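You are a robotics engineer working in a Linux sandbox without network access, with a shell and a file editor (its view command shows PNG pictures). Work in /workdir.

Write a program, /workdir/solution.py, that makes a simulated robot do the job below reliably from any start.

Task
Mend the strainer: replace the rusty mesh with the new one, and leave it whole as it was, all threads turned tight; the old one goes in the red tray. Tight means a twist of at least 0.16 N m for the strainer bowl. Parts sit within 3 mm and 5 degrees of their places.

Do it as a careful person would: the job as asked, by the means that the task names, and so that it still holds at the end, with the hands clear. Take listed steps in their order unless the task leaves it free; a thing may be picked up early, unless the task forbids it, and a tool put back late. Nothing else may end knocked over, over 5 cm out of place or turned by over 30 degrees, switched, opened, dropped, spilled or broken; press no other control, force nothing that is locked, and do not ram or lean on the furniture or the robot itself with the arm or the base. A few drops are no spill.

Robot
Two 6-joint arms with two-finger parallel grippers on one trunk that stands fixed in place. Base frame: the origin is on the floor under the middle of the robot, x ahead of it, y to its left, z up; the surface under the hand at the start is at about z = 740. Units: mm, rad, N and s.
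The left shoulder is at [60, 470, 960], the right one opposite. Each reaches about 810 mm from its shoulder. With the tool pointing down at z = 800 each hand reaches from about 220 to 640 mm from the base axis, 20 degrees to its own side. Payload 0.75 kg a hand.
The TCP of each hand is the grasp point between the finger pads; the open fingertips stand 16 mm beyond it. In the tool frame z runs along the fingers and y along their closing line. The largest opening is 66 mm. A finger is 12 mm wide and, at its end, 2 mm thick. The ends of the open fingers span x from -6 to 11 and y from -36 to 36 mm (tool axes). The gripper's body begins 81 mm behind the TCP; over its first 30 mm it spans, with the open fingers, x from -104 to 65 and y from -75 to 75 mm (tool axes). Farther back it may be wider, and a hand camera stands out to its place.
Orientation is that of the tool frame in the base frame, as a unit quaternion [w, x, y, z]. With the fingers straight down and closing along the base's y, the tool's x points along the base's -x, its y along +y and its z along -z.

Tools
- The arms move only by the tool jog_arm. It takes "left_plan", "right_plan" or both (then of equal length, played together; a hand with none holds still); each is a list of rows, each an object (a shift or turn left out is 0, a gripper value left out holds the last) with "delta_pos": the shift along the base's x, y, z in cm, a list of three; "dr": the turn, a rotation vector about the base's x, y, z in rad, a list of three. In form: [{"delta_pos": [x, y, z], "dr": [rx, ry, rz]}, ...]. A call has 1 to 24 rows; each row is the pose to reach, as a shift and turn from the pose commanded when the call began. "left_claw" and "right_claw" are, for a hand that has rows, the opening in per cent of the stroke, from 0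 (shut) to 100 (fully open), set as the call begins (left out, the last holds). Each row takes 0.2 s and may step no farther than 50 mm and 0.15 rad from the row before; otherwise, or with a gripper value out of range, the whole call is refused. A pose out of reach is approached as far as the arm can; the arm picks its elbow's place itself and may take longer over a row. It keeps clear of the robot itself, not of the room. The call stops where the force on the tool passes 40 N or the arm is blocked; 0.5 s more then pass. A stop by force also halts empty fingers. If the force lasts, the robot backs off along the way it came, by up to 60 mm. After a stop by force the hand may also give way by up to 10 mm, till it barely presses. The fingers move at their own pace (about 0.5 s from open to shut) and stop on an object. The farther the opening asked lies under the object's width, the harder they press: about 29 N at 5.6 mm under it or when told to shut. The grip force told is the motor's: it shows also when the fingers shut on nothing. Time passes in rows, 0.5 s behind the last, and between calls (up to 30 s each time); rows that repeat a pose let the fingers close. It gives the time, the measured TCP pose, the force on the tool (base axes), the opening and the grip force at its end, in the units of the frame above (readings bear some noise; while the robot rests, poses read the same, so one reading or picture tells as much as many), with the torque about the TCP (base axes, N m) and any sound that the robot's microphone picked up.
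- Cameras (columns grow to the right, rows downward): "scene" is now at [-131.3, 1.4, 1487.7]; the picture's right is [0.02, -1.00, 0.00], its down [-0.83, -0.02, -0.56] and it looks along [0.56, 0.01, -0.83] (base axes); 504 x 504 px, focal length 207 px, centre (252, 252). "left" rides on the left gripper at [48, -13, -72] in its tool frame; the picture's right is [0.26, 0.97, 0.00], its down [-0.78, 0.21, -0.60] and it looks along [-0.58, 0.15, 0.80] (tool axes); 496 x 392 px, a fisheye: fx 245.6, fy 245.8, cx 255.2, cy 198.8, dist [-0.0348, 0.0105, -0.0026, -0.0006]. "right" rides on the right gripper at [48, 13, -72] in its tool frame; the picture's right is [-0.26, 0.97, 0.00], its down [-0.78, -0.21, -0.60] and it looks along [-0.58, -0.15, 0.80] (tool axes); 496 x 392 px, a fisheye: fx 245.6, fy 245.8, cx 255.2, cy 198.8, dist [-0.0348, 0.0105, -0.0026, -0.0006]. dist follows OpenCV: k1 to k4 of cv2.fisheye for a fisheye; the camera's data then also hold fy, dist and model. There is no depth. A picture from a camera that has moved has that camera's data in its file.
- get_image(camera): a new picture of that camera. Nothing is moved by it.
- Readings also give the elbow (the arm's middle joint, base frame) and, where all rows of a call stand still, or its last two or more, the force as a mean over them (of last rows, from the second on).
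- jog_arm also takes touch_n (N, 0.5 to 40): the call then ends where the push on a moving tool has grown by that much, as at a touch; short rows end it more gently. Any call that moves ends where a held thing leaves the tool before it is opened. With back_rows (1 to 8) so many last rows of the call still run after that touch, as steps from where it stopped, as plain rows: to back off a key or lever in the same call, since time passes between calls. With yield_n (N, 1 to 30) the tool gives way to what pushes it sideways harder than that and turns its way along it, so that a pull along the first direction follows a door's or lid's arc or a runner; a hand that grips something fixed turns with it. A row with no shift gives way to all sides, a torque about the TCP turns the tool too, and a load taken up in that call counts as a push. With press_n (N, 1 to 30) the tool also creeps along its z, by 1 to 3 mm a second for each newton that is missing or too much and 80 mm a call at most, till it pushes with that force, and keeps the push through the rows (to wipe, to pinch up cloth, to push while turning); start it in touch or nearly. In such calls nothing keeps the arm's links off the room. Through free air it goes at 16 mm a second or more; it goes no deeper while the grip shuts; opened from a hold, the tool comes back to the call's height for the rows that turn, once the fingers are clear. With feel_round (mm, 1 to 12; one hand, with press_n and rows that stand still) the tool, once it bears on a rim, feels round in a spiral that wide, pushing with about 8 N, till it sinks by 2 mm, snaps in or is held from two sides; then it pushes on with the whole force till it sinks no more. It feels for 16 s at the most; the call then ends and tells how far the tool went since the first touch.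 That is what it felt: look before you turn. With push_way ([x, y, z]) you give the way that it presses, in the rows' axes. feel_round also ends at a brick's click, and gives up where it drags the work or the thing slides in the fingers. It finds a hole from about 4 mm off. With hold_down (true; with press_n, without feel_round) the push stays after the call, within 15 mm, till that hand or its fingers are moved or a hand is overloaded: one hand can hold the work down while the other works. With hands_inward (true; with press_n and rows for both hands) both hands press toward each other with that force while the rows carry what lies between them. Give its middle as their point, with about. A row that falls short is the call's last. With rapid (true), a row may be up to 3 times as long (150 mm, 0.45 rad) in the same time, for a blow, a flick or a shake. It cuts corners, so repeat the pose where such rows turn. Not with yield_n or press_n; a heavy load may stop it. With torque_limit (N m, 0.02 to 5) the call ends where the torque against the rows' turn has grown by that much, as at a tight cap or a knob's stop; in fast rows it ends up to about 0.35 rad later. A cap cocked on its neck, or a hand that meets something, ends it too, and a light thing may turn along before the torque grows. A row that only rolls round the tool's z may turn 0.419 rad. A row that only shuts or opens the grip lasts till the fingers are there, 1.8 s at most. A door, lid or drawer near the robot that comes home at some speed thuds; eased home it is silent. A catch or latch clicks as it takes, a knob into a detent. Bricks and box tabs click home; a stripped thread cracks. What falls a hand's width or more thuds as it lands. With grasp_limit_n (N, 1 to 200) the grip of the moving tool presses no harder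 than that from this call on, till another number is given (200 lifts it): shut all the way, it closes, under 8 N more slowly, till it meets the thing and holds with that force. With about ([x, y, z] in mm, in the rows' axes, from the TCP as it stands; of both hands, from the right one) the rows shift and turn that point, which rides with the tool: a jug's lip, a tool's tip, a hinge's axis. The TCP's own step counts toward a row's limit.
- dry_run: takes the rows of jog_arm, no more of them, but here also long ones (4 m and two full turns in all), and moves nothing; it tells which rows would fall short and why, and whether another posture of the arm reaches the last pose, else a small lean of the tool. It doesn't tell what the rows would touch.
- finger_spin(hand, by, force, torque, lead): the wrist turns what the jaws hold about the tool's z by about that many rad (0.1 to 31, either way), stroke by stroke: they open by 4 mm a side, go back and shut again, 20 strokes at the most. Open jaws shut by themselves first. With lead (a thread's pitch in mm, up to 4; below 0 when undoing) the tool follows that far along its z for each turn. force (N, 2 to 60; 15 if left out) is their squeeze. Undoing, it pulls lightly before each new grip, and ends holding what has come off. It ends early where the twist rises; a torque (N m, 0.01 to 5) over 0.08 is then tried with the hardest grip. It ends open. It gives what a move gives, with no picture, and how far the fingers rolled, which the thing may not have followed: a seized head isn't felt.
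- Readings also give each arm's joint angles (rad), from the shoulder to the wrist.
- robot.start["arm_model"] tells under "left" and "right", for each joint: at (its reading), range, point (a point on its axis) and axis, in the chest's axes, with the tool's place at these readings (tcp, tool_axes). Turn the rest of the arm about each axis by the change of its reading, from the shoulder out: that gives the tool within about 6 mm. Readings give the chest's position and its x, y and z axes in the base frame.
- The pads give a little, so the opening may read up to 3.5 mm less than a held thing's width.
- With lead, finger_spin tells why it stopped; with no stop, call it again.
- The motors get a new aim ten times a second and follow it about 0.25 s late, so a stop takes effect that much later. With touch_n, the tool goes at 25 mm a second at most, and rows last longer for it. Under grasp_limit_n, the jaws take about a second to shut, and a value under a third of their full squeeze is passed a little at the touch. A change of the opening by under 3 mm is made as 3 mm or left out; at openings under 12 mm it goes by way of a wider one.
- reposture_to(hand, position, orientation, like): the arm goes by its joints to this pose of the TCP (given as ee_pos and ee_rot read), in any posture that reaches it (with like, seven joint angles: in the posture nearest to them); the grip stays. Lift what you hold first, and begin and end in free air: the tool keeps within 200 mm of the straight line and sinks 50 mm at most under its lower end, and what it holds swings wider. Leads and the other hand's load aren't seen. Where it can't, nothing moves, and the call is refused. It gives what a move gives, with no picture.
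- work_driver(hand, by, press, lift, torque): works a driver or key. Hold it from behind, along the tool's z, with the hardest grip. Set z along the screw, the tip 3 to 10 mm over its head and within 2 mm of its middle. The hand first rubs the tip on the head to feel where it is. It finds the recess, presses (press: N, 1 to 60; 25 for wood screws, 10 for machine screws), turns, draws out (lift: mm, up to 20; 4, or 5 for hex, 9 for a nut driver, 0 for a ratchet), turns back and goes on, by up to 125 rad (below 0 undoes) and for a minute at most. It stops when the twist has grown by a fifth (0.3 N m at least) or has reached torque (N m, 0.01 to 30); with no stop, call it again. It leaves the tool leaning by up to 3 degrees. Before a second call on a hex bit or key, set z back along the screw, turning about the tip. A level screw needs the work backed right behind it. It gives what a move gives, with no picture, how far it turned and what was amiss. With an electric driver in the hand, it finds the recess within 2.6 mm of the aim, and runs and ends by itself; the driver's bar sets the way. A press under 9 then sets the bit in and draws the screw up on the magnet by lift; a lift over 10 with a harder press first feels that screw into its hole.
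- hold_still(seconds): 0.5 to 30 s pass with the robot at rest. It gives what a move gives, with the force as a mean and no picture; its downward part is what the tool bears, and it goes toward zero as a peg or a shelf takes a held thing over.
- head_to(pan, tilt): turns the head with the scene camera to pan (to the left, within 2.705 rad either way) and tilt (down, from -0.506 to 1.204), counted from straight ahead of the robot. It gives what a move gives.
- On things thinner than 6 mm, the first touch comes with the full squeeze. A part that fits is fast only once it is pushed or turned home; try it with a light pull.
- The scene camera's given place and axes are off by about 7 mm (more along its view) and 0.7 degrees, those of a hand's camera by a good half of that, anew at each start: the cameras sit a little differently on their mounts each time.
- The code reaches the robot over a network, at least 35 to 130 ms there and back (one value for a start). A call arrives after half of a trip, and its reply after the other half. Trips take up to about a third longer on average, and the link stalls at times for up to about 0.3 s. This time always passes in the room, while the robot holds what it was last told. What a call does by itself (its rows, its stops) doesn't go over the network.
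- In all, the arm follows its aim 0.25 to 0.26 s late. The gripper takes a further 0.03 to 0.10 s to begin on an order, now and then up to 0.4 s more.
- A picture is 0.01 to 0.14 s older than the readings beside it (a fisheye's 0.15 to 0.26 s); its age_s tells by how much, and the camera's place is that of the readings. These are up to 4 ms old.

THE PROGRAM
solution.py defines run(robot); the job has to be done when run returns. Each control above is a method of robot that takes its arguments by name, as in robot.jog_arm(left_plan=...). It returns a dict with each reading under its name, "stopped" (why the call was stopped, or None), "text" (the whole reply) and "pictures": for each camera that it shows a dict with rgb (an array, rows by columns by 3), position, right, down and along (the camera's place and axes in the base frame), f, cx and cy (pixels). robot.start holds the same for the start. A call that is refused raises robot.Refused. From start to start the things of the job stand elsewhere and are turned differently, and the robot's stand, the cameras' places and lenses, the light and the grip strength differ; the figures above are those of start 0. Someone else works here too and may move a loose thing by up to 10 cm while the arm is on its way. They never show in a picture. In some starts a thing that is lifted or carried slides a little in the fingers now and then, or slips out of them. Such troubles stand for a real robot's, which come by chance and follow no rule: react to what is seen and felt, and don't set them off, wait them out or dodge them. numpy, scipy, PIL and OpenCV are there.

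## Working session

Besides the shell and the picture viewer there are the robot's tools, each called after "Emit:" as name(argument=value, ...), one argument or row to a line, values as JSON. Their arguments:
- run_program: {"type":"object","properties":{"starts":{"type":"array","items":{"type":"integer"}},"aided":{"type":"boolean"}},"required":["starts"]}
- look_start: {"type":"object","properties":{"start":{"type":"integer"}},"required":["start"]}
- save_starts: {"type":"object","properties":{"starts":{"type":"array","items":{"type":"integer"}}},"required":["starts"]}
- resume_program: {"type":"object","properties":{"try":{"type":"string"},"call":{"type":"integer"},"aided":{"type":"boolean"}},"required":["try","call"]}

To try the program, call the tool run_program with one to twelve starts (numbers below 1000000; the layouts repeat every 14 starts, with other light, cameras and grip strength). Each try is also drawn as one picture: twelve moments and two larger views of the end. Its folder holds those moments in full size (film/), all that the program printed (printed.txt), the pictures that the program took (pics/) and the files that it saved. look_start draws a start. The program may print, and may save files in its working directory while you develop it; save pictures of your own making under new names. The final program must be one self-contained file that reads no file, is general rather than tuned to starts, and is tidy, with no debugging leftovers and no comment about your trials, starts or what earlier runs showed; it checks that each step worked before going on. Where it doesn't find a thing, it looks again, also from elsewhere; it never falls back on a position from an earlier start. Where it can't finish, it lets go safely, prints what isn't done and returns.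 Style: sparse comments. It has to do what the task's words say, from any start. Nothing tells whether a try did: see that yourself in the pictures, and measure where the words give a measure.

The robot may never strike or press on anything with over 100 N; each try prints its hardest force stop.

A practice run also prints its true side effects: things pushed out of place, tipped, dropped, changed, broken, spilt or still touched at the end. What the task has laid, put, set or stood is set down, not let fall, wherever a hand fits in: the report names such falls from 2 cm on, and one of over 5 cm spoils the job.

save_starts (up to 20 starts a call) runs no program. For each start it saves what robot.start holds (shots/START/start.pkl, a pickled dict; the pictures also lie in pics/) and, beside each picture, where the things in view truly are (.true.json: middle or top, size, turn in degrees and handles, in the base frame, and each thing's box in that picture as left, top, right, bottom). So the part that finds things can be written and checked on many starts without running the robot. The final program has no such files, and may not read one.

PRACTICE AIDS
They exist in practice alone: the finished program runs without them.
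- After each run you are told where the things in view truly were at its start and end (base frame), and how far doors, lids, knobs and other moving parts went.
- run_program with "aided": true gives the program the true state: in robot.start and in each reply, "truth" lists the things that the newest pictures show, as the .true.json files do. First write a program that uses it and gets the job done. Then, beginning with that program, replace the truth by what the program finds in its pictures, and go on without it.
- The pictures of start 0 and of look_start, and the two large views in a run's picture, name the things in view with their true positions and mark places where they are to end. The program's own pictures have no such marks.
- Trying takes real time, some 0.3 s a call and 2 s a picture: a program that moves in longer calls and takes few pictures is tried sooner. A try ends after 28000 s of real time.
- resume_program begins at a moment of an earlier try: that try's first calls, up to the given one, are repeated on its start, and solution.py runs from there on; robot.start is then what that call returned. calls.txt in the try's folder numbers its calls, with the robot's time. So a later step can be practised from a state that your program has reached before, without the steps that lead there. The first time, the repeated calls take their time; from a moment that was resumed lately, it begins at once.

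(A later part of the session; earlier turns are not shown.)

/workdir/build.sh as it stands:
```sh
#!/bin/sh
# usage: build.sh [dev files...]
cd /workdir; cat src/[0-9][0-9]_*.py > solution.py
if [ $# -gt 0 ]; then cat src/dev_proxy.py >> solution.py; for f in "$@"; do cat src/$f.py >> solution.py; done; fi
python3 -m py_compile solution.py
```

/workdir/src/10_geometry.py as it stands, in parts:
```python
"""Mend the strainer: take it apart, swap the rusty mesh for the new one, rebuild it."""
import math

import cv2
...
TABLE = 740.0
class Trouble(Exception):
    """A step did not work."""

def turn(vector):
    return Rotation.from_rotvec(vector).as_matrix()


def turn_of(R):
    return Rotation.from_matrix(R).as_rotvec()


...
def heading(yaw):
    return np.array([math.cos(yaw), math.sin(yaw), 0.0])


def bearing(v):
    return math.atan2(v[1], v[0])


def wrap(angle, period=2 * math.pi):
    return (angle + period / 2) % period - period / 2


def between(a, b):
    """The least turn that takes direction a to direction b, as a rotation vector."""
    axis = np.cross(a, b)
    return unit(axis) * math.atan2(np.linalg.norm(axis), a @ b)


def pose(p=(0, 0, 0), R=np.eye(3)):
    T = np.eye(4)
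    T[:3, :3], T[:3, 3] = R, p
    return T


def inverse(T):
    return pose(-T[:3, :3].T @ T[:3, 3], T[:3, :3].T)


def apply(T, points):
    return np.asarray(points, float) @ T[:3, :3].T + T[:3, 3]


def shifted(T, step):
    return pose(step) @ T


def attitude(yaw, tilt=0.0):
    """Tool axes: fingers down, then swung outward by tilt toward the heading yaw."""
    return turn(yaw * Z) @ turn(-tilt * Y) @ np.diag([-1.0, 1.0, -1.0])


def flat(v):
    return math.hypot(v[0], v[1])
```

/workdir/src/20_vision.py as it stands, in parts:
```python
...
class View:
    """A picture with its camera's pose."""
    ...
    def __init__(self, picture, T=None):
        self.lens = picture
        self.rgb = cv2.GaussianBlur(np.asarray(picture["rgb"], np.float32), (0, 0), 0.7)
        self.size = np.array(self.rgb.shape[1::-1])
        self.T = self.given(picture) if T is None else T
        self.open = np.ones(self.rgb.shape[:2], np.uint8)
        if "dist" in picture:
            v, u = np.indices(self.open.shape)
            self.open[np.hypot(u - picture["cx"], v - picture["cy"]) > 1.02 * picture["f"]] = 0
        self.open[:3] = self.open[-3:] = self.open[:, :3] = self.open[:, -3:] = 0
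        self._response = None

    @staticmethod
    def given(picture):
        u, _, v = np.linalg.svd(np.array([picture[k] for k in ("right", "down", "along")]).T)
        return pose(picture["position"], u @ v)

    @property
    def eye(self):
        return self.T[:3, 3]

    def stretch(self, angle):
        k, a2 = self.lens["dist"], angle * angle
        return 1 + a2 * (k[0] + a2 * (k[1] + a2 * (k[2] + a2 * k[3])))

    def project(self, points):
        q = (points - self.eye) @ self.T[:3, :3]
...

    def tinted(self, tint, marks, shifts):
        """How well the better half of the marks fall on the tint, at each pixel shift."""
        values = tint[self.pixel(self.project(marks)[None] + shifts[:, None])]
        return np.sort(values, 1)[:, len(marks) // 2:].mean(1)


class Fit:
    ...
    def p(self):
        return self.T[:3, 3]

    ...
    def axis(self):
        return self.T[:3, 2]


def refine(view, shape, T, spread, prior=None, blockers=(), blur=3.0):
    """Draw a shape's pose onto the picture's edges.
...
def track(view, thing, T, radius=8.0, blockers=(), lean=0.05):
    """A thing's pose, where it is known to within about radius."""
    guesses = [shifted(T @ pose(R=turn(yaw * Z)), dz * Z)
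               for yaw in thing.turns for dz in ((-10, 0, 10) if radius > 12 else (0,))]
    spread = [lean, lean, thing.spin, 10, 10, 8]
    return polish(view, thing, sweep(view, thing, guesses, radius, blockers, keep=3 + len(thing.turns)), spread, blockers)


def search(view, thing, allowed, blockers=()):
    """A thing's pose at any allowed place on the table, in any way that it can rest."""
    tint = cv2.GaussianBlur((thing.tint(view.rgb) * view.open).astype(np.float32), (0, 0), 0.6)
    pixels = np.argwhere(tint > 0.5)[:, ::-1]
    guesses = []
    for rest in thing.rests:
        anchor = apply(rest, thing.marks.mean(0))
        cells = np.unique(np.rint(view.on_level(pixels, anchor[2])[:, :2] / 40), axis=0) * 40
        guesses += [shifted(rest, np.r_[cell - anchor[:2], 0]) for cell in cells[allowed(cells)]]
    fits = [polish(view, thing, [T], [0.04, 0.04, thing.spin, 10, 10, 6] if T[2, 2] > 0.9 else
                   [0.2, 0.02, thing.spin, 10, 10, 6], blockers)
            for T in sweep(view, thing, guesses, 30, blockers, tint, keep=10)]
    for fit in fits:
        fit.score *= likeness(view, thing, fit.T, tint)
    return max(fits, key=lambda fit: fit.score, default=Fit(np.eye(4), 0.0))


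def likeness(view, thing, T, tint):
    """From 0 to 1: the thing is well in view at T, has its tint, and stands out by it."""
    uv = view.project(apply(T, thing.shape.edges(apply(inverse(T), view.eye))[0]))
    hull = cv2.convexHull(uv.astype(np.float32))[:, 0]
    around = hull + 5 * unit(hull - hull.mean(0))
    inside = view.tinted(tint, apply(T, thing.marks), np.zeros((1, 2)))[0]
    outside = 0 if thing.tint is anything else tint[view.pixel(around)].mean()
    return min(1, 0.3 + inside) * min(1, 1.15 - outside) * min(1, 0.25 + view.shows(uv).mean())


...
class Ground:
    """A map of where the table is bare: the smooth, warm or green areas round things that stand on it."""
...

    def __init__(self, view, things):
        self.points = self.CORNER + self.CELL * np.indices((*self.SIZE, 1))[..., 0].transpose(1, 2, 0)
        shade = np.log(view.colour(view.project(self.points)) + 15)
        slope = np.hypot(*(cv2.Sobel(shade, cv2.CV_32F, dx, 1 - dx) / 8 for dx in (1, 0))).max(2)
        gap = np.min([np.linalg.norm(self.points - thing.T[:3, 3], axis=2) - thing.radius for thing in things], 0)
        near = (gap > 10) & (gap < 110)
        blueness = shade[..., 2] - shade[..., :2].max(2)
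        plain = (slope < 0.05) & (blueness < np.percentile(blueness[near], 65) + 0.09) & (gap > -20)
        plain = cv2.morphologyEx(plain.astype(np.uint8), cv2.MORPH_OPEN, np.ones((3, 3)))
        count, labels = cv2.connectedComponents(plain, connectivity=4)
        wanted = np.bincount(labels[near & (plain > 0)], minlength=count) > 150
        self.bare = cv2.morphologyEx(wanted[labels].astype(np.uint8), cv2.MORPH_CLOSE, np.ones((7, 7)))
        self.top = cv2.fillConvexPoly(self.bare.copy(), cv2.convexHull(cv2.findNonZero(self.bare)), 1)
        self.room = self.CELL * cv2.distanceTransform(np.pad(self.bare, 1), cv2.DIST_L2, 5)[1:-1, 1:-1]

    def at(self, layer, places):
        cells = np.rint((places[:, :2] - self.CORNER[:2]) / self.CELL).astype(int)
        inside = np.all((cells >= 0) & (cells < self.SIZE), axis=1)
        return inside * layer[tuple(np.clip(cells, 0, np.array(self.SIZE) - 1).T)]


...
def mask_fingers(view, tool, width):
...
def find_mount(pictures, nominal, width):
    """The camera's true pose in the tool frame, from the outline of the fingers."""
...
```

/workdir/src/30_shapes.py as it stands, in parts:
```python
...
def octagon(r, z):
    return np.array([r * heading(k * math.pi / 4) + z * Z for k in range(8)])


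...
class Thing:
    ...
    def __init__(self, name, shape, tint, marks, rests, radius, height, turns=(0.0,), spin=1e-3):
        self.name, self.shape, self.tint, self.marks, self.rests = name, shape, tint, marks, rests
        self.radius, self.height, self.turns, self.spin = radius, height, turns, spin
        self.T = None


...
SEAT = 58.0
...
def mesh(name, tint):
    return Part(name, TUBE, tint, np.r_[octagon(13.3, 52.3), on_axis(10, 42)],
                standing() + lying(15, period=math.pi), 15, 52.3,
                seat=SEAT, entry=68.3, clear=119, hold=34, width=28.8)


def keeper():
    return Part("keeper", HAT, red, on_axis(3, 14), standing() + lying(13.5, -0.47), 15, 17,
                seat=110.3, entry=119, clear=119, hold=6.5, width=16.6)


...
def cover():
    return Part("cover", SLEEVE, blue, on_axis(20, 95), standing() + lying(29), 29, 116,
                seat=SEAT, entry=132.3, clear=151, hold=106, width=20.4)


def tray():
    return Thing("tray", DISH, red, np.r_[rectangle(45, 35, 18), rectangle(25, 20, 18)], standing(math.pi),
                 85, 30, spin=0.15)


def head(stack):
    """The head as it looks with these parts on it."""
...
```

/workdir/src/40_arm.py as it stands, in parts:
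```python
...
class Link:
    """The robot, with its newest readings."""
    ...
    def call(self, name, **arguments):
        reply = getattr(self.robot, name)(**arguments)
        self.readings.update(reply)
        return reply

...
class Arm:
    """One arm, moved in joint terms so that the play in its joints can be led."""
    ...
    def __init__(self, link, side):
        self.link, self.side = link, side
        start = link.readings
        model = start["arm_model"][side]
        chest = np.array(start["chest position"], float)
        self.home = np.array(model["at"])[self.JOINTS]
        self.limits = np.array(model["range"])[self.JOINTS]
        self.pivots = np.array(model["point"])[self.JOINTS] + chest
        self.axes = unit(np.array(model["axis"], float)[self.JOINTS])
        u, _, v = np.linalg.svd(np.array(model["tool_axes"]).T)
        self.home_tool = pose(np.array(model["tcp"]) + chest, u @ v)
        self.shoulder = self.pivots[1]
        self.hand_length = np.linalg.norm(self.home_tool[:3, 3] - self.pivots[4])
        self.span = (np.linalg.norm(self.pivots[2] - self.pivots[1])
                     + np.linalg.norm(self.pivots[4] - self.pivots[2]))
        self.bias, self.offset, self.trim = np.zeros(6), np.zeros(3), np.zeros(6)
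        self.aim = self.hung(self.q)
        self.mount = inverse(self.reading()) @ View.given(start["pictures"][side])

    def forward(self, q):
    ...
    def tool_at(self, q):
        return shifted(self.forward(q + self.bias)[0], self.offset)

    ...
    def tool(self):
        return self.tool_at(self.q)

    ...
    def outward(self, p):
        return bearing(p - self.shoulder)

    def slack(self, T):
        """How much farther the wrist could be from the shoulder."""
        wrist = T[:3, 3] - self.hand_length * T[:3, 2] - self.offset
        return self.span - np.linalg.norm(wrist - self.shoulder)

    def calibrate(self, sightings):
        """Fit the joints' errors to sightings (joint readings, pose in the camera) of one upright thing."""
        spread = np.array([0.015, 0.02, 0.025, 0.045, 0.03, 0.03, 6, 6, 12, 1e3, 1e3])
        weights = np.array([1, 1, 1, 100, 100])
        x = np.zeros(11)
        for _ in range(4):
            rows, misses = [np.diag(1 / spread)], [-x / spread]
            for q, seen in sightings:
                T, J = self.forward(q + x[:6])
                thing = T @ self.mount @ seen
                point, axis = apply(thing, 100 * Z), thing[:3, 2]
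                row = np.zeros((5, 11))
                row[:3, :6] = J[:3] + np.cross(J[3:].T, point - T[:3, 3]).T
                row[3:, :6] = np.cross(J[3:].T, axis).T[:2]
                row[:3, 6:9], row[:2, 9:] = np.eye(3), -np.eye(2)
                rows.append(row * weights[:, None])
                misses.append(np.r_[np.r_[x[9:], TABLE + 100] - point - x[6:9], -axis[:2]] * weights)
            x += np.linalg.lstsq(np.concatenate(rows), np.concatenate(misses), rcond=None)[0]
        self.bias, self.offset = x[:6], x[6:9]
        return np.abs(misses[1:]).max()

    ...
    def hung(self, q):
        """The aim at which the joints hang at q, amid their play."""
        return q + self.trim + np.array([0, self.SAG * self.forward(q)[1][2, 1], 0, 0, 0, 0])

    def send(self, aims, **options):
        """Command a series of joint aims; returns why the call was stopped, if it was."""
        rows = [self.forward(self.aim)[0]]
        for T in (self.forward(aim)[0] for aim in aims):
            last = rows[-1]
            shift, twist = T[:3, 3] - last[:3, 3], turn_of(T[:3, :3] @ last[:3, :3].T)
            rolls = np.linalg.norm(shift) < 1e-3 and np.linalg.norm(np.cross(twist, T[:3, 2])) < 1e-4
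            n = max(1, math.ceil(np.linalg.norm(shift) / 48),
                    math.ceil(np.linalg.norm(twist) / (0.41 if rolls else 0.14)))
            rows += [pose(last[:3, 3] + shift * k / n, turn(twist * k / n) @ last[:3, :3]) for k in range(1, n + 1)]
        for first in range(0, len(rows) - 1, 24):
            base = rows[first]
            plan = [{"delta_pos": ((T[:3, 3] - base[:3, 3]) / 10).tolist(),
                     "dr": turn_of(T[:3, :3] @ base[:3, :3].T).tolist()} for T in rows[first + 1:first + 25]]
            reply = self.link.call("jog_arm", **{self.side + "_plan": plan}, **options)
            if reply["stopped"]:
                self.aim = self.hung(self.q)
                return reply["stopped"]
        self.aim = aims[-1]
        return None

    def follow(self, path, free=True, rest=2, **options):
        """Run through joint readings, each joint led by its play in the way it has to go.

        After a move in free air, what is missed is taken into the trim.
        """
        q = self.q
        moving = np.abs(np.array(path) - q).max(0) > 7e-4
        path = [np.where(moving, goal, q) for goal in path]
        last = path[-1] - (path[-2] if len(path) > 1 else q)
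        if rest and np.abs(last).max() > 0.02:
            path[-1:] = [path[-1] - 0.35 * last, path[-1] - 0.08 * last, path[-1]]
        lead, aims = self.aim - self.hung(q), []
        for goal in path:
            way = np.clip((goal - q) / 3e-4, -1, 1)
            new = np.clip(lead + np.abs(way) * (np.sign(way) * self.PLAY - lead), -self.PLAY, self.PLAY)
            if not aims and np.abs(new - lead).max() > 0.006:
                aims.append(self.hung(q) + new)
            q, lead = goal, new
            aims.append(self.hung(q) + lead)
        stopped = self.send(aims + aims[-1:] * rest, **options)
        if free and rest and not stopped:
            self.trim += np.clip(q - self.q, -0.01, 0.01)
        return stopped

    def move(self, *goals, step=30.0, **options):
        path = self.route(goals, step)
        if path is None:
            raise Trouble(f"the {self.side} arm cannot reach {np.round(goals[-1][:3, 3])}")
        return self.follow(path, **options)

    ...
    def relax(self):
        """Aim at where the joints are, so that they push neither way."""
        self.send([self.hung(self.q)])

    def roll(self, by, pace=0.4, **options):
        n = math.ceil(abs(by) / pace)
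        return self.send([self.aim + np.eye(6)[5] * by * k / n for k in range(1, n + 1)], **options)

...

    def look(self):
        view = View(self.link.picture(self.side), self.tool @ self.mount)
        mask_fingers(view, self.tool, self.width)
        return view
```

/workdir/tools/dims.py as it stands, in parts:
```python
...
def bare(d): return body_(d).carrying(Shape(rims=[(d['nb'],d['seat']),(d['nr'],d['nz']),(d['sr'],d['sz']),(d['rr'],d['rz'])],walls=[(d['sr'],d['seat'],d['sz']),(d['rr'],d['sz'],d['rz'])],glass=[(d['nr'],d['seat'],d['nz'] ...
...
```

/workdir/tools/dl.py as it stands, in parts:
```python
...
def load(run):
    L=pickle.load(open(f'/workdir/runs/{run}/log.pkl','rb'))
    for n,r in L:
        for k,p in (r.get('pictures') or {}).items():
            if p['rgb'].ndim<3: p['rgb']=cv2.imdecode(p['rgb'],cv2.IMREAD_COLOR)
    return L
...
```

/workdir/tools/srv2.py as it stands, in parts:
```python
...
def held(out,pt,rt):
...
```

View /tmp/m.png

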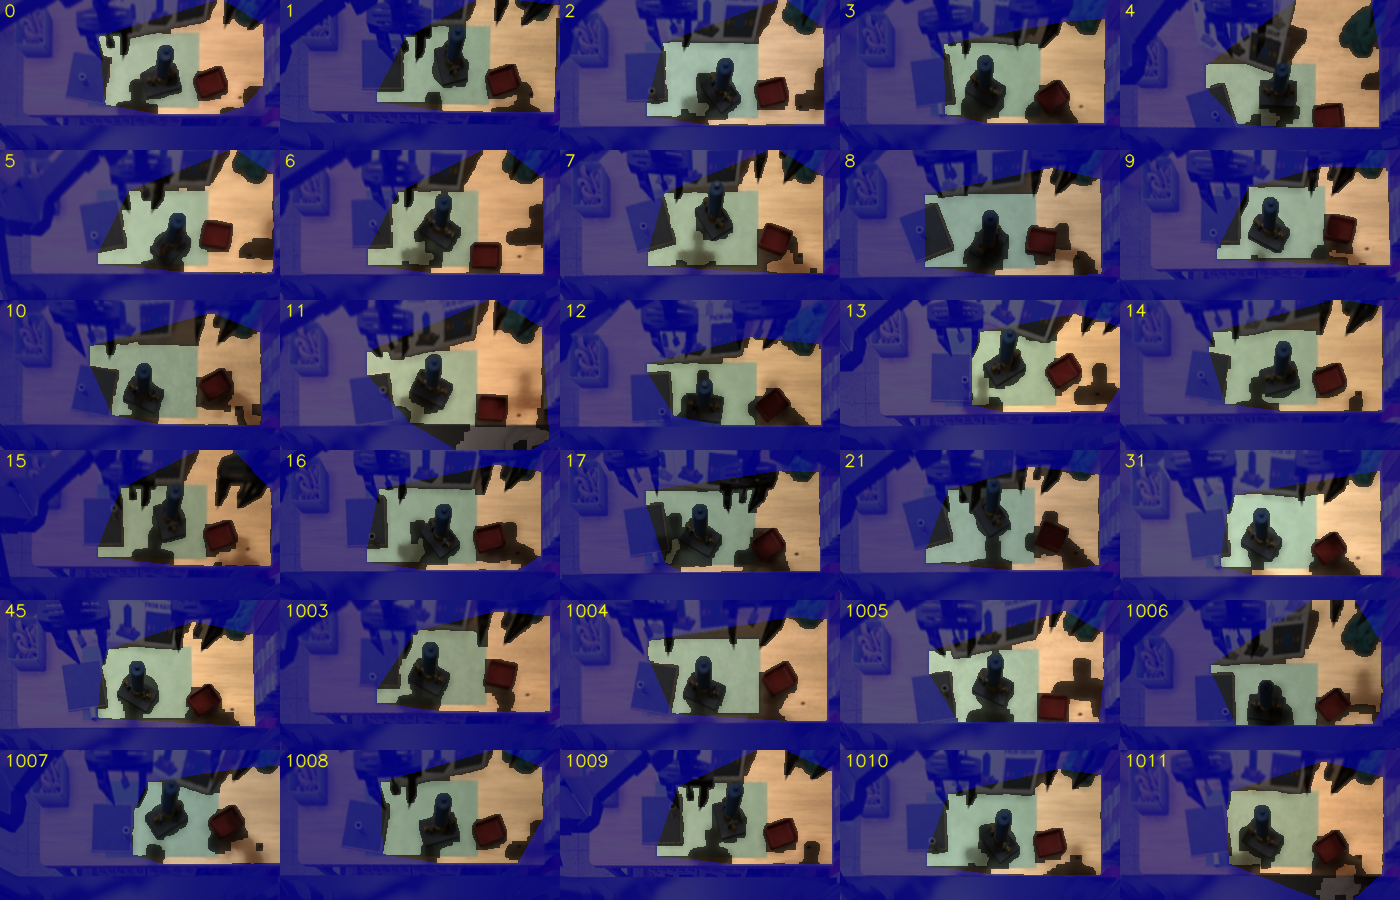

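```bash
cd /workdir && python3 - <<'E'
s=open('src/20_vision.py').read()
s=s.replace('''        plain = (slope < 0.05) & (blueness < np.percentile(blueness[near], 65) + 0.09) & (gap > -20)
''','''        light = shade.max(2)
        plain = ((slope < 0.07) & (blueness < np.percentile(blueness[near], 65) + 0.09)
                 & (light > np.percentile(light[near], 65) - 0.7) & (gap > -20))
''').replace('''        self.bare = cv2.morphologyEx(wanted[labels].astype(np.uint8), cv2.MORPH_CLOSE, np.ones((7, 7)))
        self.top = cv2.fillConvexPoly(self.bare.copy(), cv2.convexHull(cv2.findNonZero(self.bare)), 1)
        self.room = self.CELL * cv2.distanceTransform(np.pad(self.bare, 1), cv2.DIST_L2, 5)[1:-1, 1:-1]

    def at(self, layer, places):
        cells = np.rint((places[:, :2] - self.CORNER[:2]) / self.CELL).astype(int)
        inside = np.all((cells >= 0) & (cells < self.SIZE), axis=1)
        return inside * layer[tuple(np.clip(cells, 0, np.array(self.SIZE) - 1).T)]
''','''        bare = cv2.morphologyEx(wanted[labels].astype(np.uint8), cv2.MORPH_CLOSE, np.ones((7, 7)))
        self.room = self.CELL * cv2.distanceTransform(np.pad(bare, 1), cv2.DIST_L2, 5)[1:-1, 1:-1]
        self.front = self.points[bare > 0, 0].min(initial=400)
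''').replace('''    @property
    def eye(self):''','''    def within(self, frame):
        view = copy.copy(self)
        view.T = inverse(frame) @ self.T
        return view

    @property
    def eye(self):''')
open('src/20_vision.py','w').write(s)
s=open('src/10_geometry.py').read()
s=s.replace("import math\n","import copy\nimport math\n")
s=s.replace('''def flat(v):''','''def aligned(T, axis=Z):
    """T, turned the least way that lays its z along axis."""
    return pose(T[:3, 3], turn(between(T[:3, 2], axis)) @ T[:3, :3])


def flat(v):''')
open('src/10_geometry.py','w').write(s)

s=open('src/40_arm.py').read()
s=s.replace('''        self.span = (np.linalg.norm(self.pivots[2] - self.pivots[1])
                     + np.linalg.norm(self.pivots[4] - self.pivots[2]))
''','''        self.upper = np.linalg.norm(self.pivots[2] - self.pivots[1])
        self.fore = np.linalg.norm(self.pivots[4] - self.pivots[2])
''').replace('''        self.aim = self.hung(self.q)
        self.mount =''','''        self.aim = self.hung(self.q)
        self.held = self.grasp = None
        self.mount =''')
a=s.index('    def slack('); b=s.index('    def calibrate(')
s=s[:a]+'''    def wrist(self, T):
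        """The wrist's place from the shoulder."""
        return T[:3, 3] - self.hand_length * T[:3, 2] - self.offset - self.shoulder

    def slack(self, T):
        """How much farther the wrist could be from the shoulder."""
        bend = self.limits[2, 0] + self.bias[2]
        return math.hypot(self.upper + self.fore * math.cos(bend), self.fore * math.sin(bend)) - np.linalg.norm(self.wrist(T))

    def comfort(self, T):
        """1 where the arm is neither stretched nor straight at the wrist; below 0 where it cannot work."""
        wrist = self.wrist(T)
        far = np.linalg.norm(wrist)
        opening = math.acos(np.clip((far ** 2 + self.fore ** 2 - self.upper ** 2) / (2 * far * self.fore), -1, 1))
        pitch = math.atan2(wrist[2], flat(wrist)) - opening
        bend = np.linalg.norm(between(math.cos(pitch) * heading(bearing(wrist)) + math.sin(pitch) * Z, T[:3, 2]))
        return min(1.0, (self.slack(T) - 8) / 20, (bend - 0.15) / 0.25, (1.95 - bend) / 0.2, (far - 170) / 40)

    def in_reach(self, T):
        """T, drawn toward the shoulder if it is too far."""
        while self.slack(T) < 10 and flat(self.wrist(T)) > 100:
            T = shifted(T, -3 * heading(bearing(self.wrist(T))))
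        return T

'''+s[b:]
s=s.replace('''        """Command a series of joint aims; returns why the call was stopped, if it was."""''','''        """Command a series of joint aims."""''')
s=s.replace('''                return reply["stopped"]
        self.aim = aims[-1]
        return None
''','''                raise Stopped(f"the {self.side} arm was stopped: {reply['stopped']}")
        self.aim = aims[-1]
''').replace('''        stopped = self.send(aims + aims[-1:] * rest, **options)
        if free and rest and not stopped:
            self.trim += np.clip(q - self.q, -0.01, 0.01)
        return stopped
''','''        self.send(aims + aims[-1:] * rest, **options)
        if free and rest:
            miss = np.clip(q - self.q, -0.025, 0.025)
            self.trim += miss - 0.5 * np.clip(miss, -0.005, 0.005)
''').replace("        return self.follow(path, **options)","        self.follow(path, **options)").replace("        return self.send([self.aim + np.eye","        self.send([self.aim + np.eye")
s=s.replace('''    def look(self):
        view = View(self.link.picture(self.side), self.tool @ self.mount)
        mask_fingers(view, self.tool, self.width)
        return view
''','''    def view(self, picture, q):
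        view = View(picture, self.tool_at(q) @ self.mount)
        mask_fingers(view, self.tool_at(q), self.width)
        return view

    def look(self):
        return self.view(self.link.picture(self.side), self.q)
''')
open('src/40_arm.py','w').write(s)
s=open('src/10_geometry.py').read()
s=s.replace('''def turn(vector):''','''class Stopped(Trouble):
    """A move ended early."""


def turn(vector):''')
open('src/10_geometry.py','w').write(s)
E
cat > src/50_job.py <<'E'


# ---------------------------------------------------------------- the job

TIP = np.array([3.0, 0, 16])
HAND = np.array([[x, y, z] for x in np.linspace(-104, 65, 8) for y in np.linspace(-75, 75, 7) for z in (-81, -111)]
                + [[70, y, -60] for y in (-30, 0, 30)] + [[x, y, -170] for x in (-45, 45) for y in (-45, 0, 45)])
FINGERS = np.array([[x, side * y, z] for side in (-1, 1) for x, y, z in ((3, 30, 16), (12, 42, -10), (-23, 45, -45))])
SEEN = 0.45


def hand_pose(point, yaw, tilt, axis=Z, tip=TIP):
    R = turn(between(Z, axis)) @ attitude(yaw, tilt)
    return pose(point - R @ tip, R)


def note(*what):
    pass


class Bench:
    """What is on the table, and the ways to look at it and to move among it."""

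    def __init__(self, robot):
        self.link = Link(robot)
        self.left, self.right = Arm(self.link, "left"), Arm(self.link, "right")
        self.cover, self.bowl, self.keeper = cover(), bowl(), keeper()
        self.old, self.new = mesh("rusty mesh", anything), mesh("new mesh", white)
        self.parts = [self.old, self.new, self.keeper, self.bowl, self.cover]
        self.stack = [self.old, self.keeper, self.bowl, self.cover]
        self.tray = tray()
        self.H = self.ground = None

    def obstacles(self, but=None):
        """Upright drums (place, radius, top) round all that stands on the table."""
        drums = []
        if self.H is not None:
            drums += [(self.H[:3, 3], 31, TABLE + head(self.stack).height), (self.H[:3, 3], 60, TABLE + SEAT)]
            for x in (-60, 60):
                drums += [(apply(self.H, x * X), 22, TABLE + 52)]
                drums += [(apply(self.H, [0.9 * x, y, 0]), 42, TABLE + 16) for y in (-30, 30)]
        for thing in [self.tray] + self.parts:
            if thing.T is not None and thing is not but and thing not in self.stack + [self.left.held, self.right.held]:
                ends = apply(thing.T, [[0, 0, 0], [0, 0, thing.height]])
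                lean = flat(thing.T[:3, 2])
                drums.append((ends.mean(0), thing.radius + lean * thing.height / 2, ends[:, 2].max() + lean * thing.radius))
        return drums

    def clearance(self, T, but=None):
        """The gap between the hand at T and everything else."""
        body, fingers = apply(T, HAND), apply(T, FINGERS)
        points = np.r_[body, fingers]
        gaps = [np.maximum(np.hypot(*(points - place)[:, :2].T) - radius, points[:, 2] - top).min()
                for place, radius, top in self.obstacles(but)]
        return min(gaps + [body[:, 2].min() - TABLE])

    def travel(self, arm, goal):
        """Move to a tool pose, over whatever stands in the way."""
        start = arm.tool
        way = np.linspace(start[:3, 3], goal[:3, 3], 20)
        floor = 15 + max([top for place, radius, top in self.obstacles()
                          if np.hypot(*(way - place)[:, :2].T).min() < radius + 110] + [TABLE + 20])
        points = np.r_[HAND, FINGERS]
        if arm.held:
            points = np.r_[points, apply(arm.grasp, octagon(arm.held.radius, 0))]
        raised = [arm.in_reach(shifted(T, max(0, floor - apply(T, points)[:, 2].min()) * Z)) for T in (start, goal)]
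        arm.move(*raised, goal, step=36)

    def rest(self, arm):
        place = np.array([arm.shoulder[0] + 300, 0.8 * arm.shoulder[1], TABLE + 250])
        if np.linalg.norm(arm.tool[:3, 3] - place) > 40:
            self.travel(arm, hand_pose(place, arm.outward(place), 0))

    def overview(self):
        for arm in (self.left, self.right):
            self.rest(arm)
        return View(self.link.picture("scene"))

    def survey(self):
        """Find the strainer, the tray and the bare table with the scene camera."""
        strainer = head(self.stack)
        for pan, tilt in ((0, 1.0), (-0.3, 0.85), (0.3, 1.15)):
            self.link.call("head_to", pan=pan, tilt=tilt)
            view = self.overview()
            fits = [search(view, thing, lambda p: np.hypot(p[:, 0] - 400, p[:, 1]) < 600) for thing in (strainer, self.tray)]
            note("survey", *[(fit.p, fit.score) for fit in fits])
            if min(fit.score for fit in fits) > 0.55:
                self.H, self.tray.T = (aligned(shifted(fit.T, (TABLE - fit.p[2]) * Z)) for fit in fits)
                self.map_table(view)
                return
        raise Trouble("the strainer and the tray are not both in sight")

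    def map_table(self, view):
        self.ground = Ground(view, [(self.H[:3, 3], 104), (self.tray.T[:3, 3], self.tray.radius)])

    def calibrate(self, arm):
        """Learn the hand camera's place and the joints' errors from four views of the strainer."""
        strainer = head(self.stack)
        top = apply(self.H, strainer.height * Z)
        arm.grip(arm.STROKE)
        shots = []
        for swing, tilt, back, up in ((0, 0.1, 130, 25), (0.9, 0.2, 70, 35), (-0.9, 0.2, 70, 35), (0, 0.3, 40, 30)):
            yaw = arm.outward(top) + swing
            self.travel(arm, arm.in_reach(hand_pose(top - back * heading(yaw) + up * Z, yaw, tilt)))
            shots.append((self.link.picture(arm.side), arm.q))
        arm.mount = find_mount([picture for picture, _ in shots], arm.mount, arm.width)[0]
        sightings = []
        for picture, q in shots:
            view = arm.view(picture, q)
            fit = track(view, strainer, self.H, 35, lean=0.06)
            note("view", fit.p, fit.score)
            if fit.score > 0.55:
                sightings.append((q, inverse(view.T) @ fit.T))
        if len(sightings) < 3 or arm.calibrate(sightings) > 5:
            self.survey()
            raise Trouble(f"the {arm.side} hand's views of the strainer do not agree")
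        q, seen = sightings[-1]
        found = aligned(arm.tool_at(q) @ arm.mount @ seen)
        if arm is self.right:
            self.H = found
        else:
            arm.offset = arm.offset + (self.H - found)[:3, 3] * [1, 1, 0]
        note("calibrated", arm.bias * 1e3, arm.offset, found[:3, 3])

    def see_head(self, arm, view, blockers=()):
        strainer = head(self.stack)
        for radius in (8, 30, 130):
            fit = track(view, strainer, aligned(self.H), radius, blockers, lean=0.015)
            if fit.score > 0.55:
                break
        note("head", fit.p, fit.axis * 57.3, fit.score, radius)
        if fit.score < SEEN:
            raise Trouble("the strainer is not where it was")
        self.H = fit.T
        return fit.T

    def see_part(self, arm, view, part):
        """The pose of a part that is on the head or about where it was on the table."""
        if part in self.stack:
            part.T = self.see_head(arm, view) @ pose(part.seat * Z)
            return part.T
        upright = part.T[2, 2] > 0.9
        fit = track(view, part, aligned(part.T) if upright else part.T, 20, lean=0.02 if upright else 0.08)
        score = fit.score * likeness(view, part, fit.T)
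        note(part.name, fit.p, fit.axis * 57.3, fit.score, score)
        if score < SEEN:
            part.lost = True
            raise Trouble(f"the {part.name} is not where it was")
        part.T = fit.T
        return fit.T

    def see_held(self, arm, view):
        """Measure how the part sits in the fingers."""
        part, local = arm.held, view.within(arm.tool)
        if abs(arm.width - part.width) > 5:
            raise Trouble(f"the {part.name} is no longer in the fingers")
        fits = []
        for slide, swing in ((0, 0), (0, 0.07), (0, -0.07), (-3, 0), (4, 0), (8, 0), (4, 0.15), (4, -0.15)):
            guess = pose(TIP + slide * Z, turn(swing * Y)) @ shifted(arm.grasp, -TIP)
            for yaw in part.turns if not fits else (0,):
                fits.append(refine(local, part.shape, guess @ pose(R=turn(yaw * Z)), [0.04, 0.04, part.spin, 3, 1.5, 3], blur=5))
                fits[-1].score -= 0.02 * bool(slide or swing)
        fit = max(fits, key=lambda fit: fit.score)
        fit = refine(local, part.shape, fit.T, [0.04, 0.04, part.spin, 3, 1.5, 3], blur=1.3)
        note("held", fit.p, fit.axis * 57.3, fit.score)
        if fit.score > 0.4:
            arm.grasp = fit.T
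        part.T = arm.tool @ arm.grasp
        return part.T

    def locate(self, part):
        """Look for a part on the table, first near where it was, then from farther and farther off."""
        known = [thing for thing in self.parts if thing is not part and thing.T is not None and thing not in self.stack]

        def allowed(places):
            free = (places[:, 0] > self.ground.front - 20) & (np.hypot(*(places - self.H[:2, 3]).T) > 60)
            for thing in known:
                free &= np.hypot(*(places - thing.T[:2, 3]).T) > 40
            return free & (np.min([np.hypot(*(places - arm.shoulder[:2]).T) for arm in (self.left, self.right)], 0) < 730)

        posts = [np.array([x, y, TABLE]) for x in (340, 480) for y in (230, 60, -230, -420)]
        if part.T is not None:
            last = part.T[:3, 3] * [1, 1, 0] + TABLE * Z
            posts = [last] + sorted(posts, key=lambda post: flat(post - last))
        for post in posts:
            arm = self.left if post[1] > 0 else self.right
            self.rest(self.right if arm is self.left else self.left)
            arm.grip(arm.STROKE)
            for back, up in ((90, 170), (50, 110)):
                yaw = arm.outward(post)
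                floor = max([top for place, radius, top in self.obstacles(part) if flat(place - post) < radius + 200] + [0])
                point = (post - back * heading(yaw)) * [1, 1, 0] + max(TABLE + up, floor + 20) * Z
                self.travel(arm, arm.in_reach(hand_pose(point, yaw, 0)))
                fit = search(arm.look(), part, allowed, [(head(self.stack).shape, self.H)])
                note("search", part.name, post, fit.p, fit.axis, fit.score)
                if fit.score < 0.55:
                    break
                if up < 170 and flat(apply(fit.T, part.height / 2 * Z) - post) < 20:
                    part.T, part.lost = fit.T, False
                    return
                post = apply(fit.T, part.height / 2 * Z)
        raise Trouble(f"the {part.name} is nowhere in sight")


class Job(Bench):
    def grip_pose(self, arm, part, T, tilt):
        point = apply(T, part.hold * Z)
        return hand_pose(point, arm.outward(point), tilt, T[:3, 2])

    def best_tilt(self, arm, part, *places):
        """The hand's tilt with which the arm works best at all these places of the part's foot, and how well."""
        def comfort(tilt):
            return min(arm.comfort(self.grip_pose(arm, part, pose(place), tilt)) for place in places)
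        tilt = max(np.arange(0, 0.81, 0.05), key=lambda tilt: comfort(tilt) - 0.6 * abs(tilt - 0.3))
        return tilt, comfort(tilt)

    def head_places(self, part):
        return [apply(self.H, z * Z) for z in (part.seat, part.clear + 15)]

    def places(self, part):
        """Bare places where a part can stand well apart from the others, the roomy and near ones first."""
        points, room = self.ground.points[::3, ::3].reshape(-1, 3), self.ground.room[::3, ::3].ravel()
        gap = np.min([np.hypot(*(points - place)[:, :2].T) - radius for place, radius, _ in self.obstacles(part)], 0)
        room = np.minimum(room, gap) - part.radius
        cost = np.hypot(*(points - self.H[:3, 3])[:, :2].T) - 4 * np.minimum(room, 65)
        return [points[k] for k in np.argsort(cost) if room[k] > 22]

    def handy(self, part, place):
        """Whether the right hand can take the part from there to the head."""
        tilt, comfort = self.best_tilt(self.right, part, place, place + 60 * Z, *self.head_places(part))
        return (tilt < 0.56 and comfort > 0.3
                and self.clearance(self.grip_pose(self.right, part, pose(place), tilt), part) > 15)

    def parking(self, part, tilt):
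        for place in self.places(part):
            G = self.grip_pose(self.right, part, pose(place), tilt)
            if min(self.right.comfort(G), self.right.comfort(shifted(G, 150 * Z))) > 0.9 and self.clearance(G, part) > 25:
                return place
        raise Trouble(f"there is no room to put the {part.name} down")

    def align(self, arm, goal, tolerance, point=TIP, tries=5):
        """Look and move until the hand is at the pose that goal makes of a picture."""
        for k in range(tries + 1):
            G = goal(arm.look())
            miss = arm.miss(G, point)
            twist = np.linalg.norm(turn_of(G[:3, :3] @ arm.tool[:3, :3].T))
            note("align", miss, twist * 57.3)
            if flat(miss) < tolerance and abs(miss[2]) < 2 * tolerance and twist < 0.02 * tolerance or k == tries:
                return G
            if flat(miss) > 25:
                self.travel(arm, G)
            else:
                arm.move(G, step=12)

    def straddle(self, arm, part, grip):
        """Bring the open fingers round a part; grip gives the tool's pose for a pose of the part."""
        arm.grip(min(arm.STROKE, part.width + 24))
        above = (part.height - part.hold if part.T[2, 2] > 0.9 else part.radius + 5) + 18
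        self.travel(arm, arm.in_reach(shifted(grip(part.T), (above + 10) * Z)))
        self.align(arm, lambda view: arm.in_reach(shifted(grip(self.see_part(arm, view, part)), above * Z)), 3.0, tries=3)
        arm.move(grip(part.T), step=12)
        self.align(arm, lambda view: grip(self.see_part(arm, view, part)), 0.9, tries=3)

    def pick(self, arm, part, grip):
        self.straddle(arm, part, grip)
        arm.relax()
        arm.grip(0)
        note("gripped", arm.width)
        if abs(arm.width - part.width) > 3.5:
            raise Trouble(f"the fingers missed the {part.name}")
        arm.held, arm.grasp = part, inverse(arm.tool) @ part.T
        self.see_held(arm, arm.look())

    def release(self, arm):
        part = arm.held
        part.T = arm.tool @ arm.grasp
        arm.relax()
        arm.grip(min(arm.STROKE, part.width + 20))
        arm.held = None
        up = part.T[2, 3] + part.height + 20 - apply(arm.tool, TIP)[2]
        arm.move(arm.in_reach(shifted(arm.tool, up * Z)), step=15)

    def holding_at(self, arm, place, axis=Z):
        """The tool's pose that has the held part stand at place, with the hand facing away from the shoulder."""
        G = aligned(arm.tool @ arm.grasp, axis) @ inverse(arm.grasp)
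        facing = bearing(np.cross(G[:3, 1], Z))
        R = turn(wrap(arm.outward(place) - facing) * axis) @ G[:3, :3]
        return pose(place - R @ arm.grasp[:3, 3], R)

    def set_down(self, arm, place, sight=None):
        """Stand the held part at place; sight may correct the place from a picture."""
        part = arm.held
        self.travel(arm, self.holding_at(arm, place + (45 if sight else 20) * Z))
        view = arm.look()
        self.see_held(arm, view)
        if sight:
            place = sight(view)
            self.travel(arm, self.holding_at(arm, place + 45 * Z))
        G = self.holding_at(arm, place)
        arm.move(shifted(G, 10 * Z), step=12)
        for depth in np.arange(3, 25, 3.5):
            arm.move(shifted(G, -depth * Z), step=3, free=False)
            lag = -arm.miss(shifted(G, -depth * Z), arm.grasp[:3, 3])[2]
            note("down", depth, lag)
            if lag > 2.8:
                break
        else:
            raise Trouble(f"the {part.name} did not touch down")
        self.release(arm)
        part.T = aligned(part.T)
        self.see_part(arm, arm.look(), part)

    def lift_off(self, part):
        """Draw the gripped part straight up off the head."""
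        arm, G = self.right, self.right.tool
        rise = part.clear + 12 - apply(inverse(self.H), part.T[:3, 3])[2]
        for height in (8, 16):
            arm.move(shifted(G, height * Z), step=3, free=False)
            note("lift", arm.miss(shifted(G, height * Z)), self.link.readings["right_ft_force"])
        self.stack.remove(part)
        view = arm.look()
        P = self.see_held(arm, view)
        self.see_head(arm, view, [(part.shape, P)])
        note("lifted", apply(inverse(self.H), P[:3, 3]))
        arm.move(shifted(G, max(rise, 20) * Z), step=10, free=False)

    def remove(self, part):
        tilt = self.best_tilt(self.right, part, *self.head_places(part))[0]
        place = self.parking(part, tilt)
        part.T = self.H @ pose(part.seat * Z)
        self.pick(self.right, part, lambda T: self.grip_pose(self.right, part, T, tilt))
        self.lift_off(part)
        self.set_down(self.right, place)

    def see_tray(self, view):
        blockers = [(self.right.held.shape, self.right.held.T)] if self.right.held else []
        fit = track(view, self.tray, aligned(self.tray.T), 35, blockers, lean=0.02)
        note("tray", fit.p, fit.score)
        if fit.score < 0.55:
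            raise Trouble("the tray is not where it was")
        self.tray.T = fit.T
        return fit.p * [1, 1, 0] + (TABLE + 4) * Z

    def discard(self):
        part, place = self.old, self.tray.T[:3, 3] * [1, 1, 0] + (TABLE + 4) * Z
        tilt = self.best_tilt(self.right, part, place, *self.head_places(part))[0]
        part.T = self.H @ pose(part.seat * Z)
        self.pick(self.right, part, lambda T: self.grip_pose(self.right, part, T, tilt))
        self.lift_off(part)
        self.set_down(self.right, place, self.see_tray)

    def straddle_bowl(self):
        arm, bowl = self.right, self.bowl

        def grip(T):
            point = apply(T, (bowl.hold - 10) * Z)
            return arm.in_reach(hand_pose(point, arm.outward(point), 0, T[:3, 2], 16 * Z))

        bowl.T = self.H @ pose(bowl.seat * Z)
        self.straddle(arm, bowl, grip)

    def stroke(self, way):
        """Wind the wrist back and grip the bowl."""
        arm = self.right
        arm.roll(-2.8 * way - arm.q[5])
        arm.grip(0)
        if abs(arm.width - self.bowl.width) > 3.5:
            raise Trouble("the fingers missed the bowl")

    def twist(self):
        r = self.link.readings
        return r["right_moment"][2], self.right.aim[5] - self.right.q[5], self.right.tool[:3, 3]

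    def unscrew(self):
        arm = self.right
        self.straddle_bowl()
        arm.relax()
        for k in range(4):
            self.stroke(-1)
            if k == 0:
                for _ in range(5):
                    arm.roll(-0.04)
                    note("loosen", *self.twist())
            arm.roll(-2.8 - arm.q[5], 0.3)
            note("stroke", *self.twist())
            arm.relax()
            arm.grip(arm.STROKE)
        arm.roll(-arm.q[5])
        arm.move(arm.in_reach(shifted(arm.tool, 70 * Z)), step=15)

    def steps(self):
        return [("finding the strainer", self.survey),
                ("sighting it with the right hand", lambda: self.calibrate(self.right)),
                ("taking off the cover", lambda: self.remove(self.cover)),
                ("unscrewing the bowl", self.unscrew),
                ("taking off the bowl", lambda: self.remove(self.bowl)),
                ("taking off the keeper", lambda: self.remove(self.keeper)),
                ("putting the rusty mesh in the tray", self.discard)]
E
python3 - <<'E'
s=open('/workdir/src/20_vision.py').read()
s=s.replace('''    def __init__(self, view, things):
        self.points''','''    def __init__(self, view, drums):
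        self.points''').replace("[np.linalg.norm(self.points - thing.T[:3, 3], axis=2) - thing.radius for thing in things]","[np.linalg.norm(self.points - place, axis=2) - radius for place, radius in drums]")
s=s.replace('''    tint = cv2.GaussianBlur((thing.tint(view.rgb) * view.open).astype(np.float32), (0, 0), 0.6)
    pixels''','''    tint = view.tint(thing)
    pixels''').replace("likeness(view, thing, fit.T, tint)","likeness(view, thing, fit.T)").replace('''def likeness(view, thing, T, tint):
    """From 0 to 1: the thing is well in view at T, has its tint, and stands out by it."""
''','''def likeness(view, thing, T):
    """From 0 to 1: the thing is well in view at T, has its tint, and stands out by it."""
    tint = view.tint(thing)
''').replace('''    def tinted(self, tint''','''    def tint(self, thing):
        if thing.tint not in self._tints:
            mask = (thing.tint(self.rgb) * self.open).astype(np.float32)
            self._tints[thing.tint] = cv2.GaussianBlur(mask, (0, 0), 0.6)
        return self._tints[thing.tint]

    def tinted(self, tint''').replace("        self._response = None\n","        self._response, self._tints = None, {}\n")
open('/workdir/src/20_vision.py','w').write(s)
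s=open('/workdir/src/30_shapes.py').read()
s=s.replace("        self.T = None\n","        self.T, self.lost = None, False\n")
open('/workdir/src/30_shapes.py','w').write(s)
E
mv src/exp*.py src/dev_proxy.py old/ && cat > src/dev_proxy.py <<'E'


# ======== dev only ========
import pickle, time, traceback
np.set_printoptions(precision=1, suppress=True, linewidth=200)
RESUME = None
class Proxy:
    def __init__(s, robot):
        s._r = robot; s.start = robot.start; s.Refused = robot.Refused; s.truth = {}; s.base = 0; s.clock = 0
        s.log = [('start', s.pack(s.start))]; s._note(s.start)
    def pack(s, r):
        r = dict(r); r['pictures'] = {k: {**p, 'rgb': cv2.imencode('.png', np.asarray(p['rgb']))[1]} for k, p in (r.get('pictures') or {}).items()}
        return r
    def _note(s, r):
        for t in r.get('truth') or []: s.truth[t['name']] = t
        s.clock = r.get('clock', s.clock)
    def __getattr__(s, name):
        f = getattr(s._r, name)
        def g(**kw):
            r = f(**kw); s._note(r); p = s.pack(r); p['_call'] = (name, kw); s.log.append((name, p))
            if name == 'get_image' and JOB and kw['camera'] != 'scene':
                a = getattr(JOB, kw['camera'])
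                p['_arm'] = dict(tool=a.tool, mount=a.mount, width=a.width, grasp=a.grasp, held=a.held and a.held.name, H=JOB.H, stack=[x.name for x in JOB.stack], parts={x.name: x.T for x in JOB.parts})
            extra = {k: v for k, v in r.items() if v and k != 'pictures' and any(w in k for w in ('sound', 'stopped', 'heard'))} if name != 'get_image' else {}
            if extra: note('!!', extra)
            return r
        return g
    @property
    def n(s): return s.base + len(s.log) - 1
    def save(s): pickle.dump(s.log, open('log.pkl', 'wb'))
def fmt(x):
    if isinstance(x, (float, np.floating)): return '%.3g' % x if abs(x) < 100 else '%.1f' % x
    if isinstance(x, (tuple, list)): return '(' + ' '.join(map(fmt, x)) + ')'
    return str(x)
JOB = PROXY = None
def note(*a): print(f'[{PROXY.n} {PROXY.clock:.0f}s]', *map(fmt, a))
def tr(*names): note('TRUE', *[(n, t['centre'], t['yaw'], t['tilt']) for n, t in PROXY.truth.items() if any(k in n for k in names) and 'centre' in t])
def snapshot(job):
    nm = lambda v: ('@', v.name) if isinstance(v, Thing) else [nm(x) for x in v] if isinstance(v, list) else v
    things = {t.name: {k: getattr(t, k) for k in ('T', 'lost')} for t in job.parts + [job.tray]}
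    arms = {a.side: {k: nm(v) for k, v in vars(a).items() if k != 'link'} for a in (job.left, job.right)}
    own = {k: nm(v) for k, v in vars(job).items() if not isinstance(v, (Thing, Arm, Link, Ground)) and k != 'parts'}
    return dict(things=things, arms=arms, own=own, ground=job.ground and vars(job.ground), readings={k: v for k, v in job.link.readings.items() if k not in ('pictures', 'truth')}, start=FIRST)
def restore(job, S):
    by = {t.name: t for t in job.parts + [job.tray]}
    un = lambda v: by[v[1]] if isinstance(v, tuple) and len(v) == 2 and isinstance(v[0], str) and v[0] == '@' else [un(x) for x in v] if isinstance(v, list) else v
    for n, d in S['things'].items(): vars(by[n]).update(d)
    for n, d in S['arms'].items(): vars(getattr(job, n)).update({k: un(v) for k, v in d.items()})
    vars(job).update({k: un(v) for k, v in S['own'].items()}); job.link.readings.update(S['readings'])
    if S['ground']: job.ground = Ground.__new__(Ground); vars(job.ground).update(S['ground'])
def mark(tag):
    pickle.dump(snapshot(JOB), open(f'ck_{PROXY.n}.pkl', 'wb')); note('=====', tag)
def run(robot):
    global JOB, PROXY, FIRST
    PROXY = Proxy(robot); S = None
    FIRST = {**robot.start, 'pictures': {k: {**p, 'rgb': None} for k, p in robot.start.get('pictures', {}).items()}}
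    if RESUME:
        S = pickle.load(open(f'/workdir/runs/{RESUME[0]}/ck_{RESUME[1]}.pkl', 'rb')); PROXY.start = FIRST = S['start']; PROXY.base = RESUME[1]
    JOB = Job(PROXY)
    if S: restore(JOB, S)
    try: body(JOB)
    finally: PROXY.save()
def body(job):
    steps = job.steps()
    for k in range(getattr(job, 'done', 0), len(steps)):
        job.done = k; mark(steps[k][0]); steps[k][1](); tr('head')
    job.done = len(steps); mark('end')
E
echo "" > src/none.py; ./build.sh none && echo ok
```

```text
ok
```

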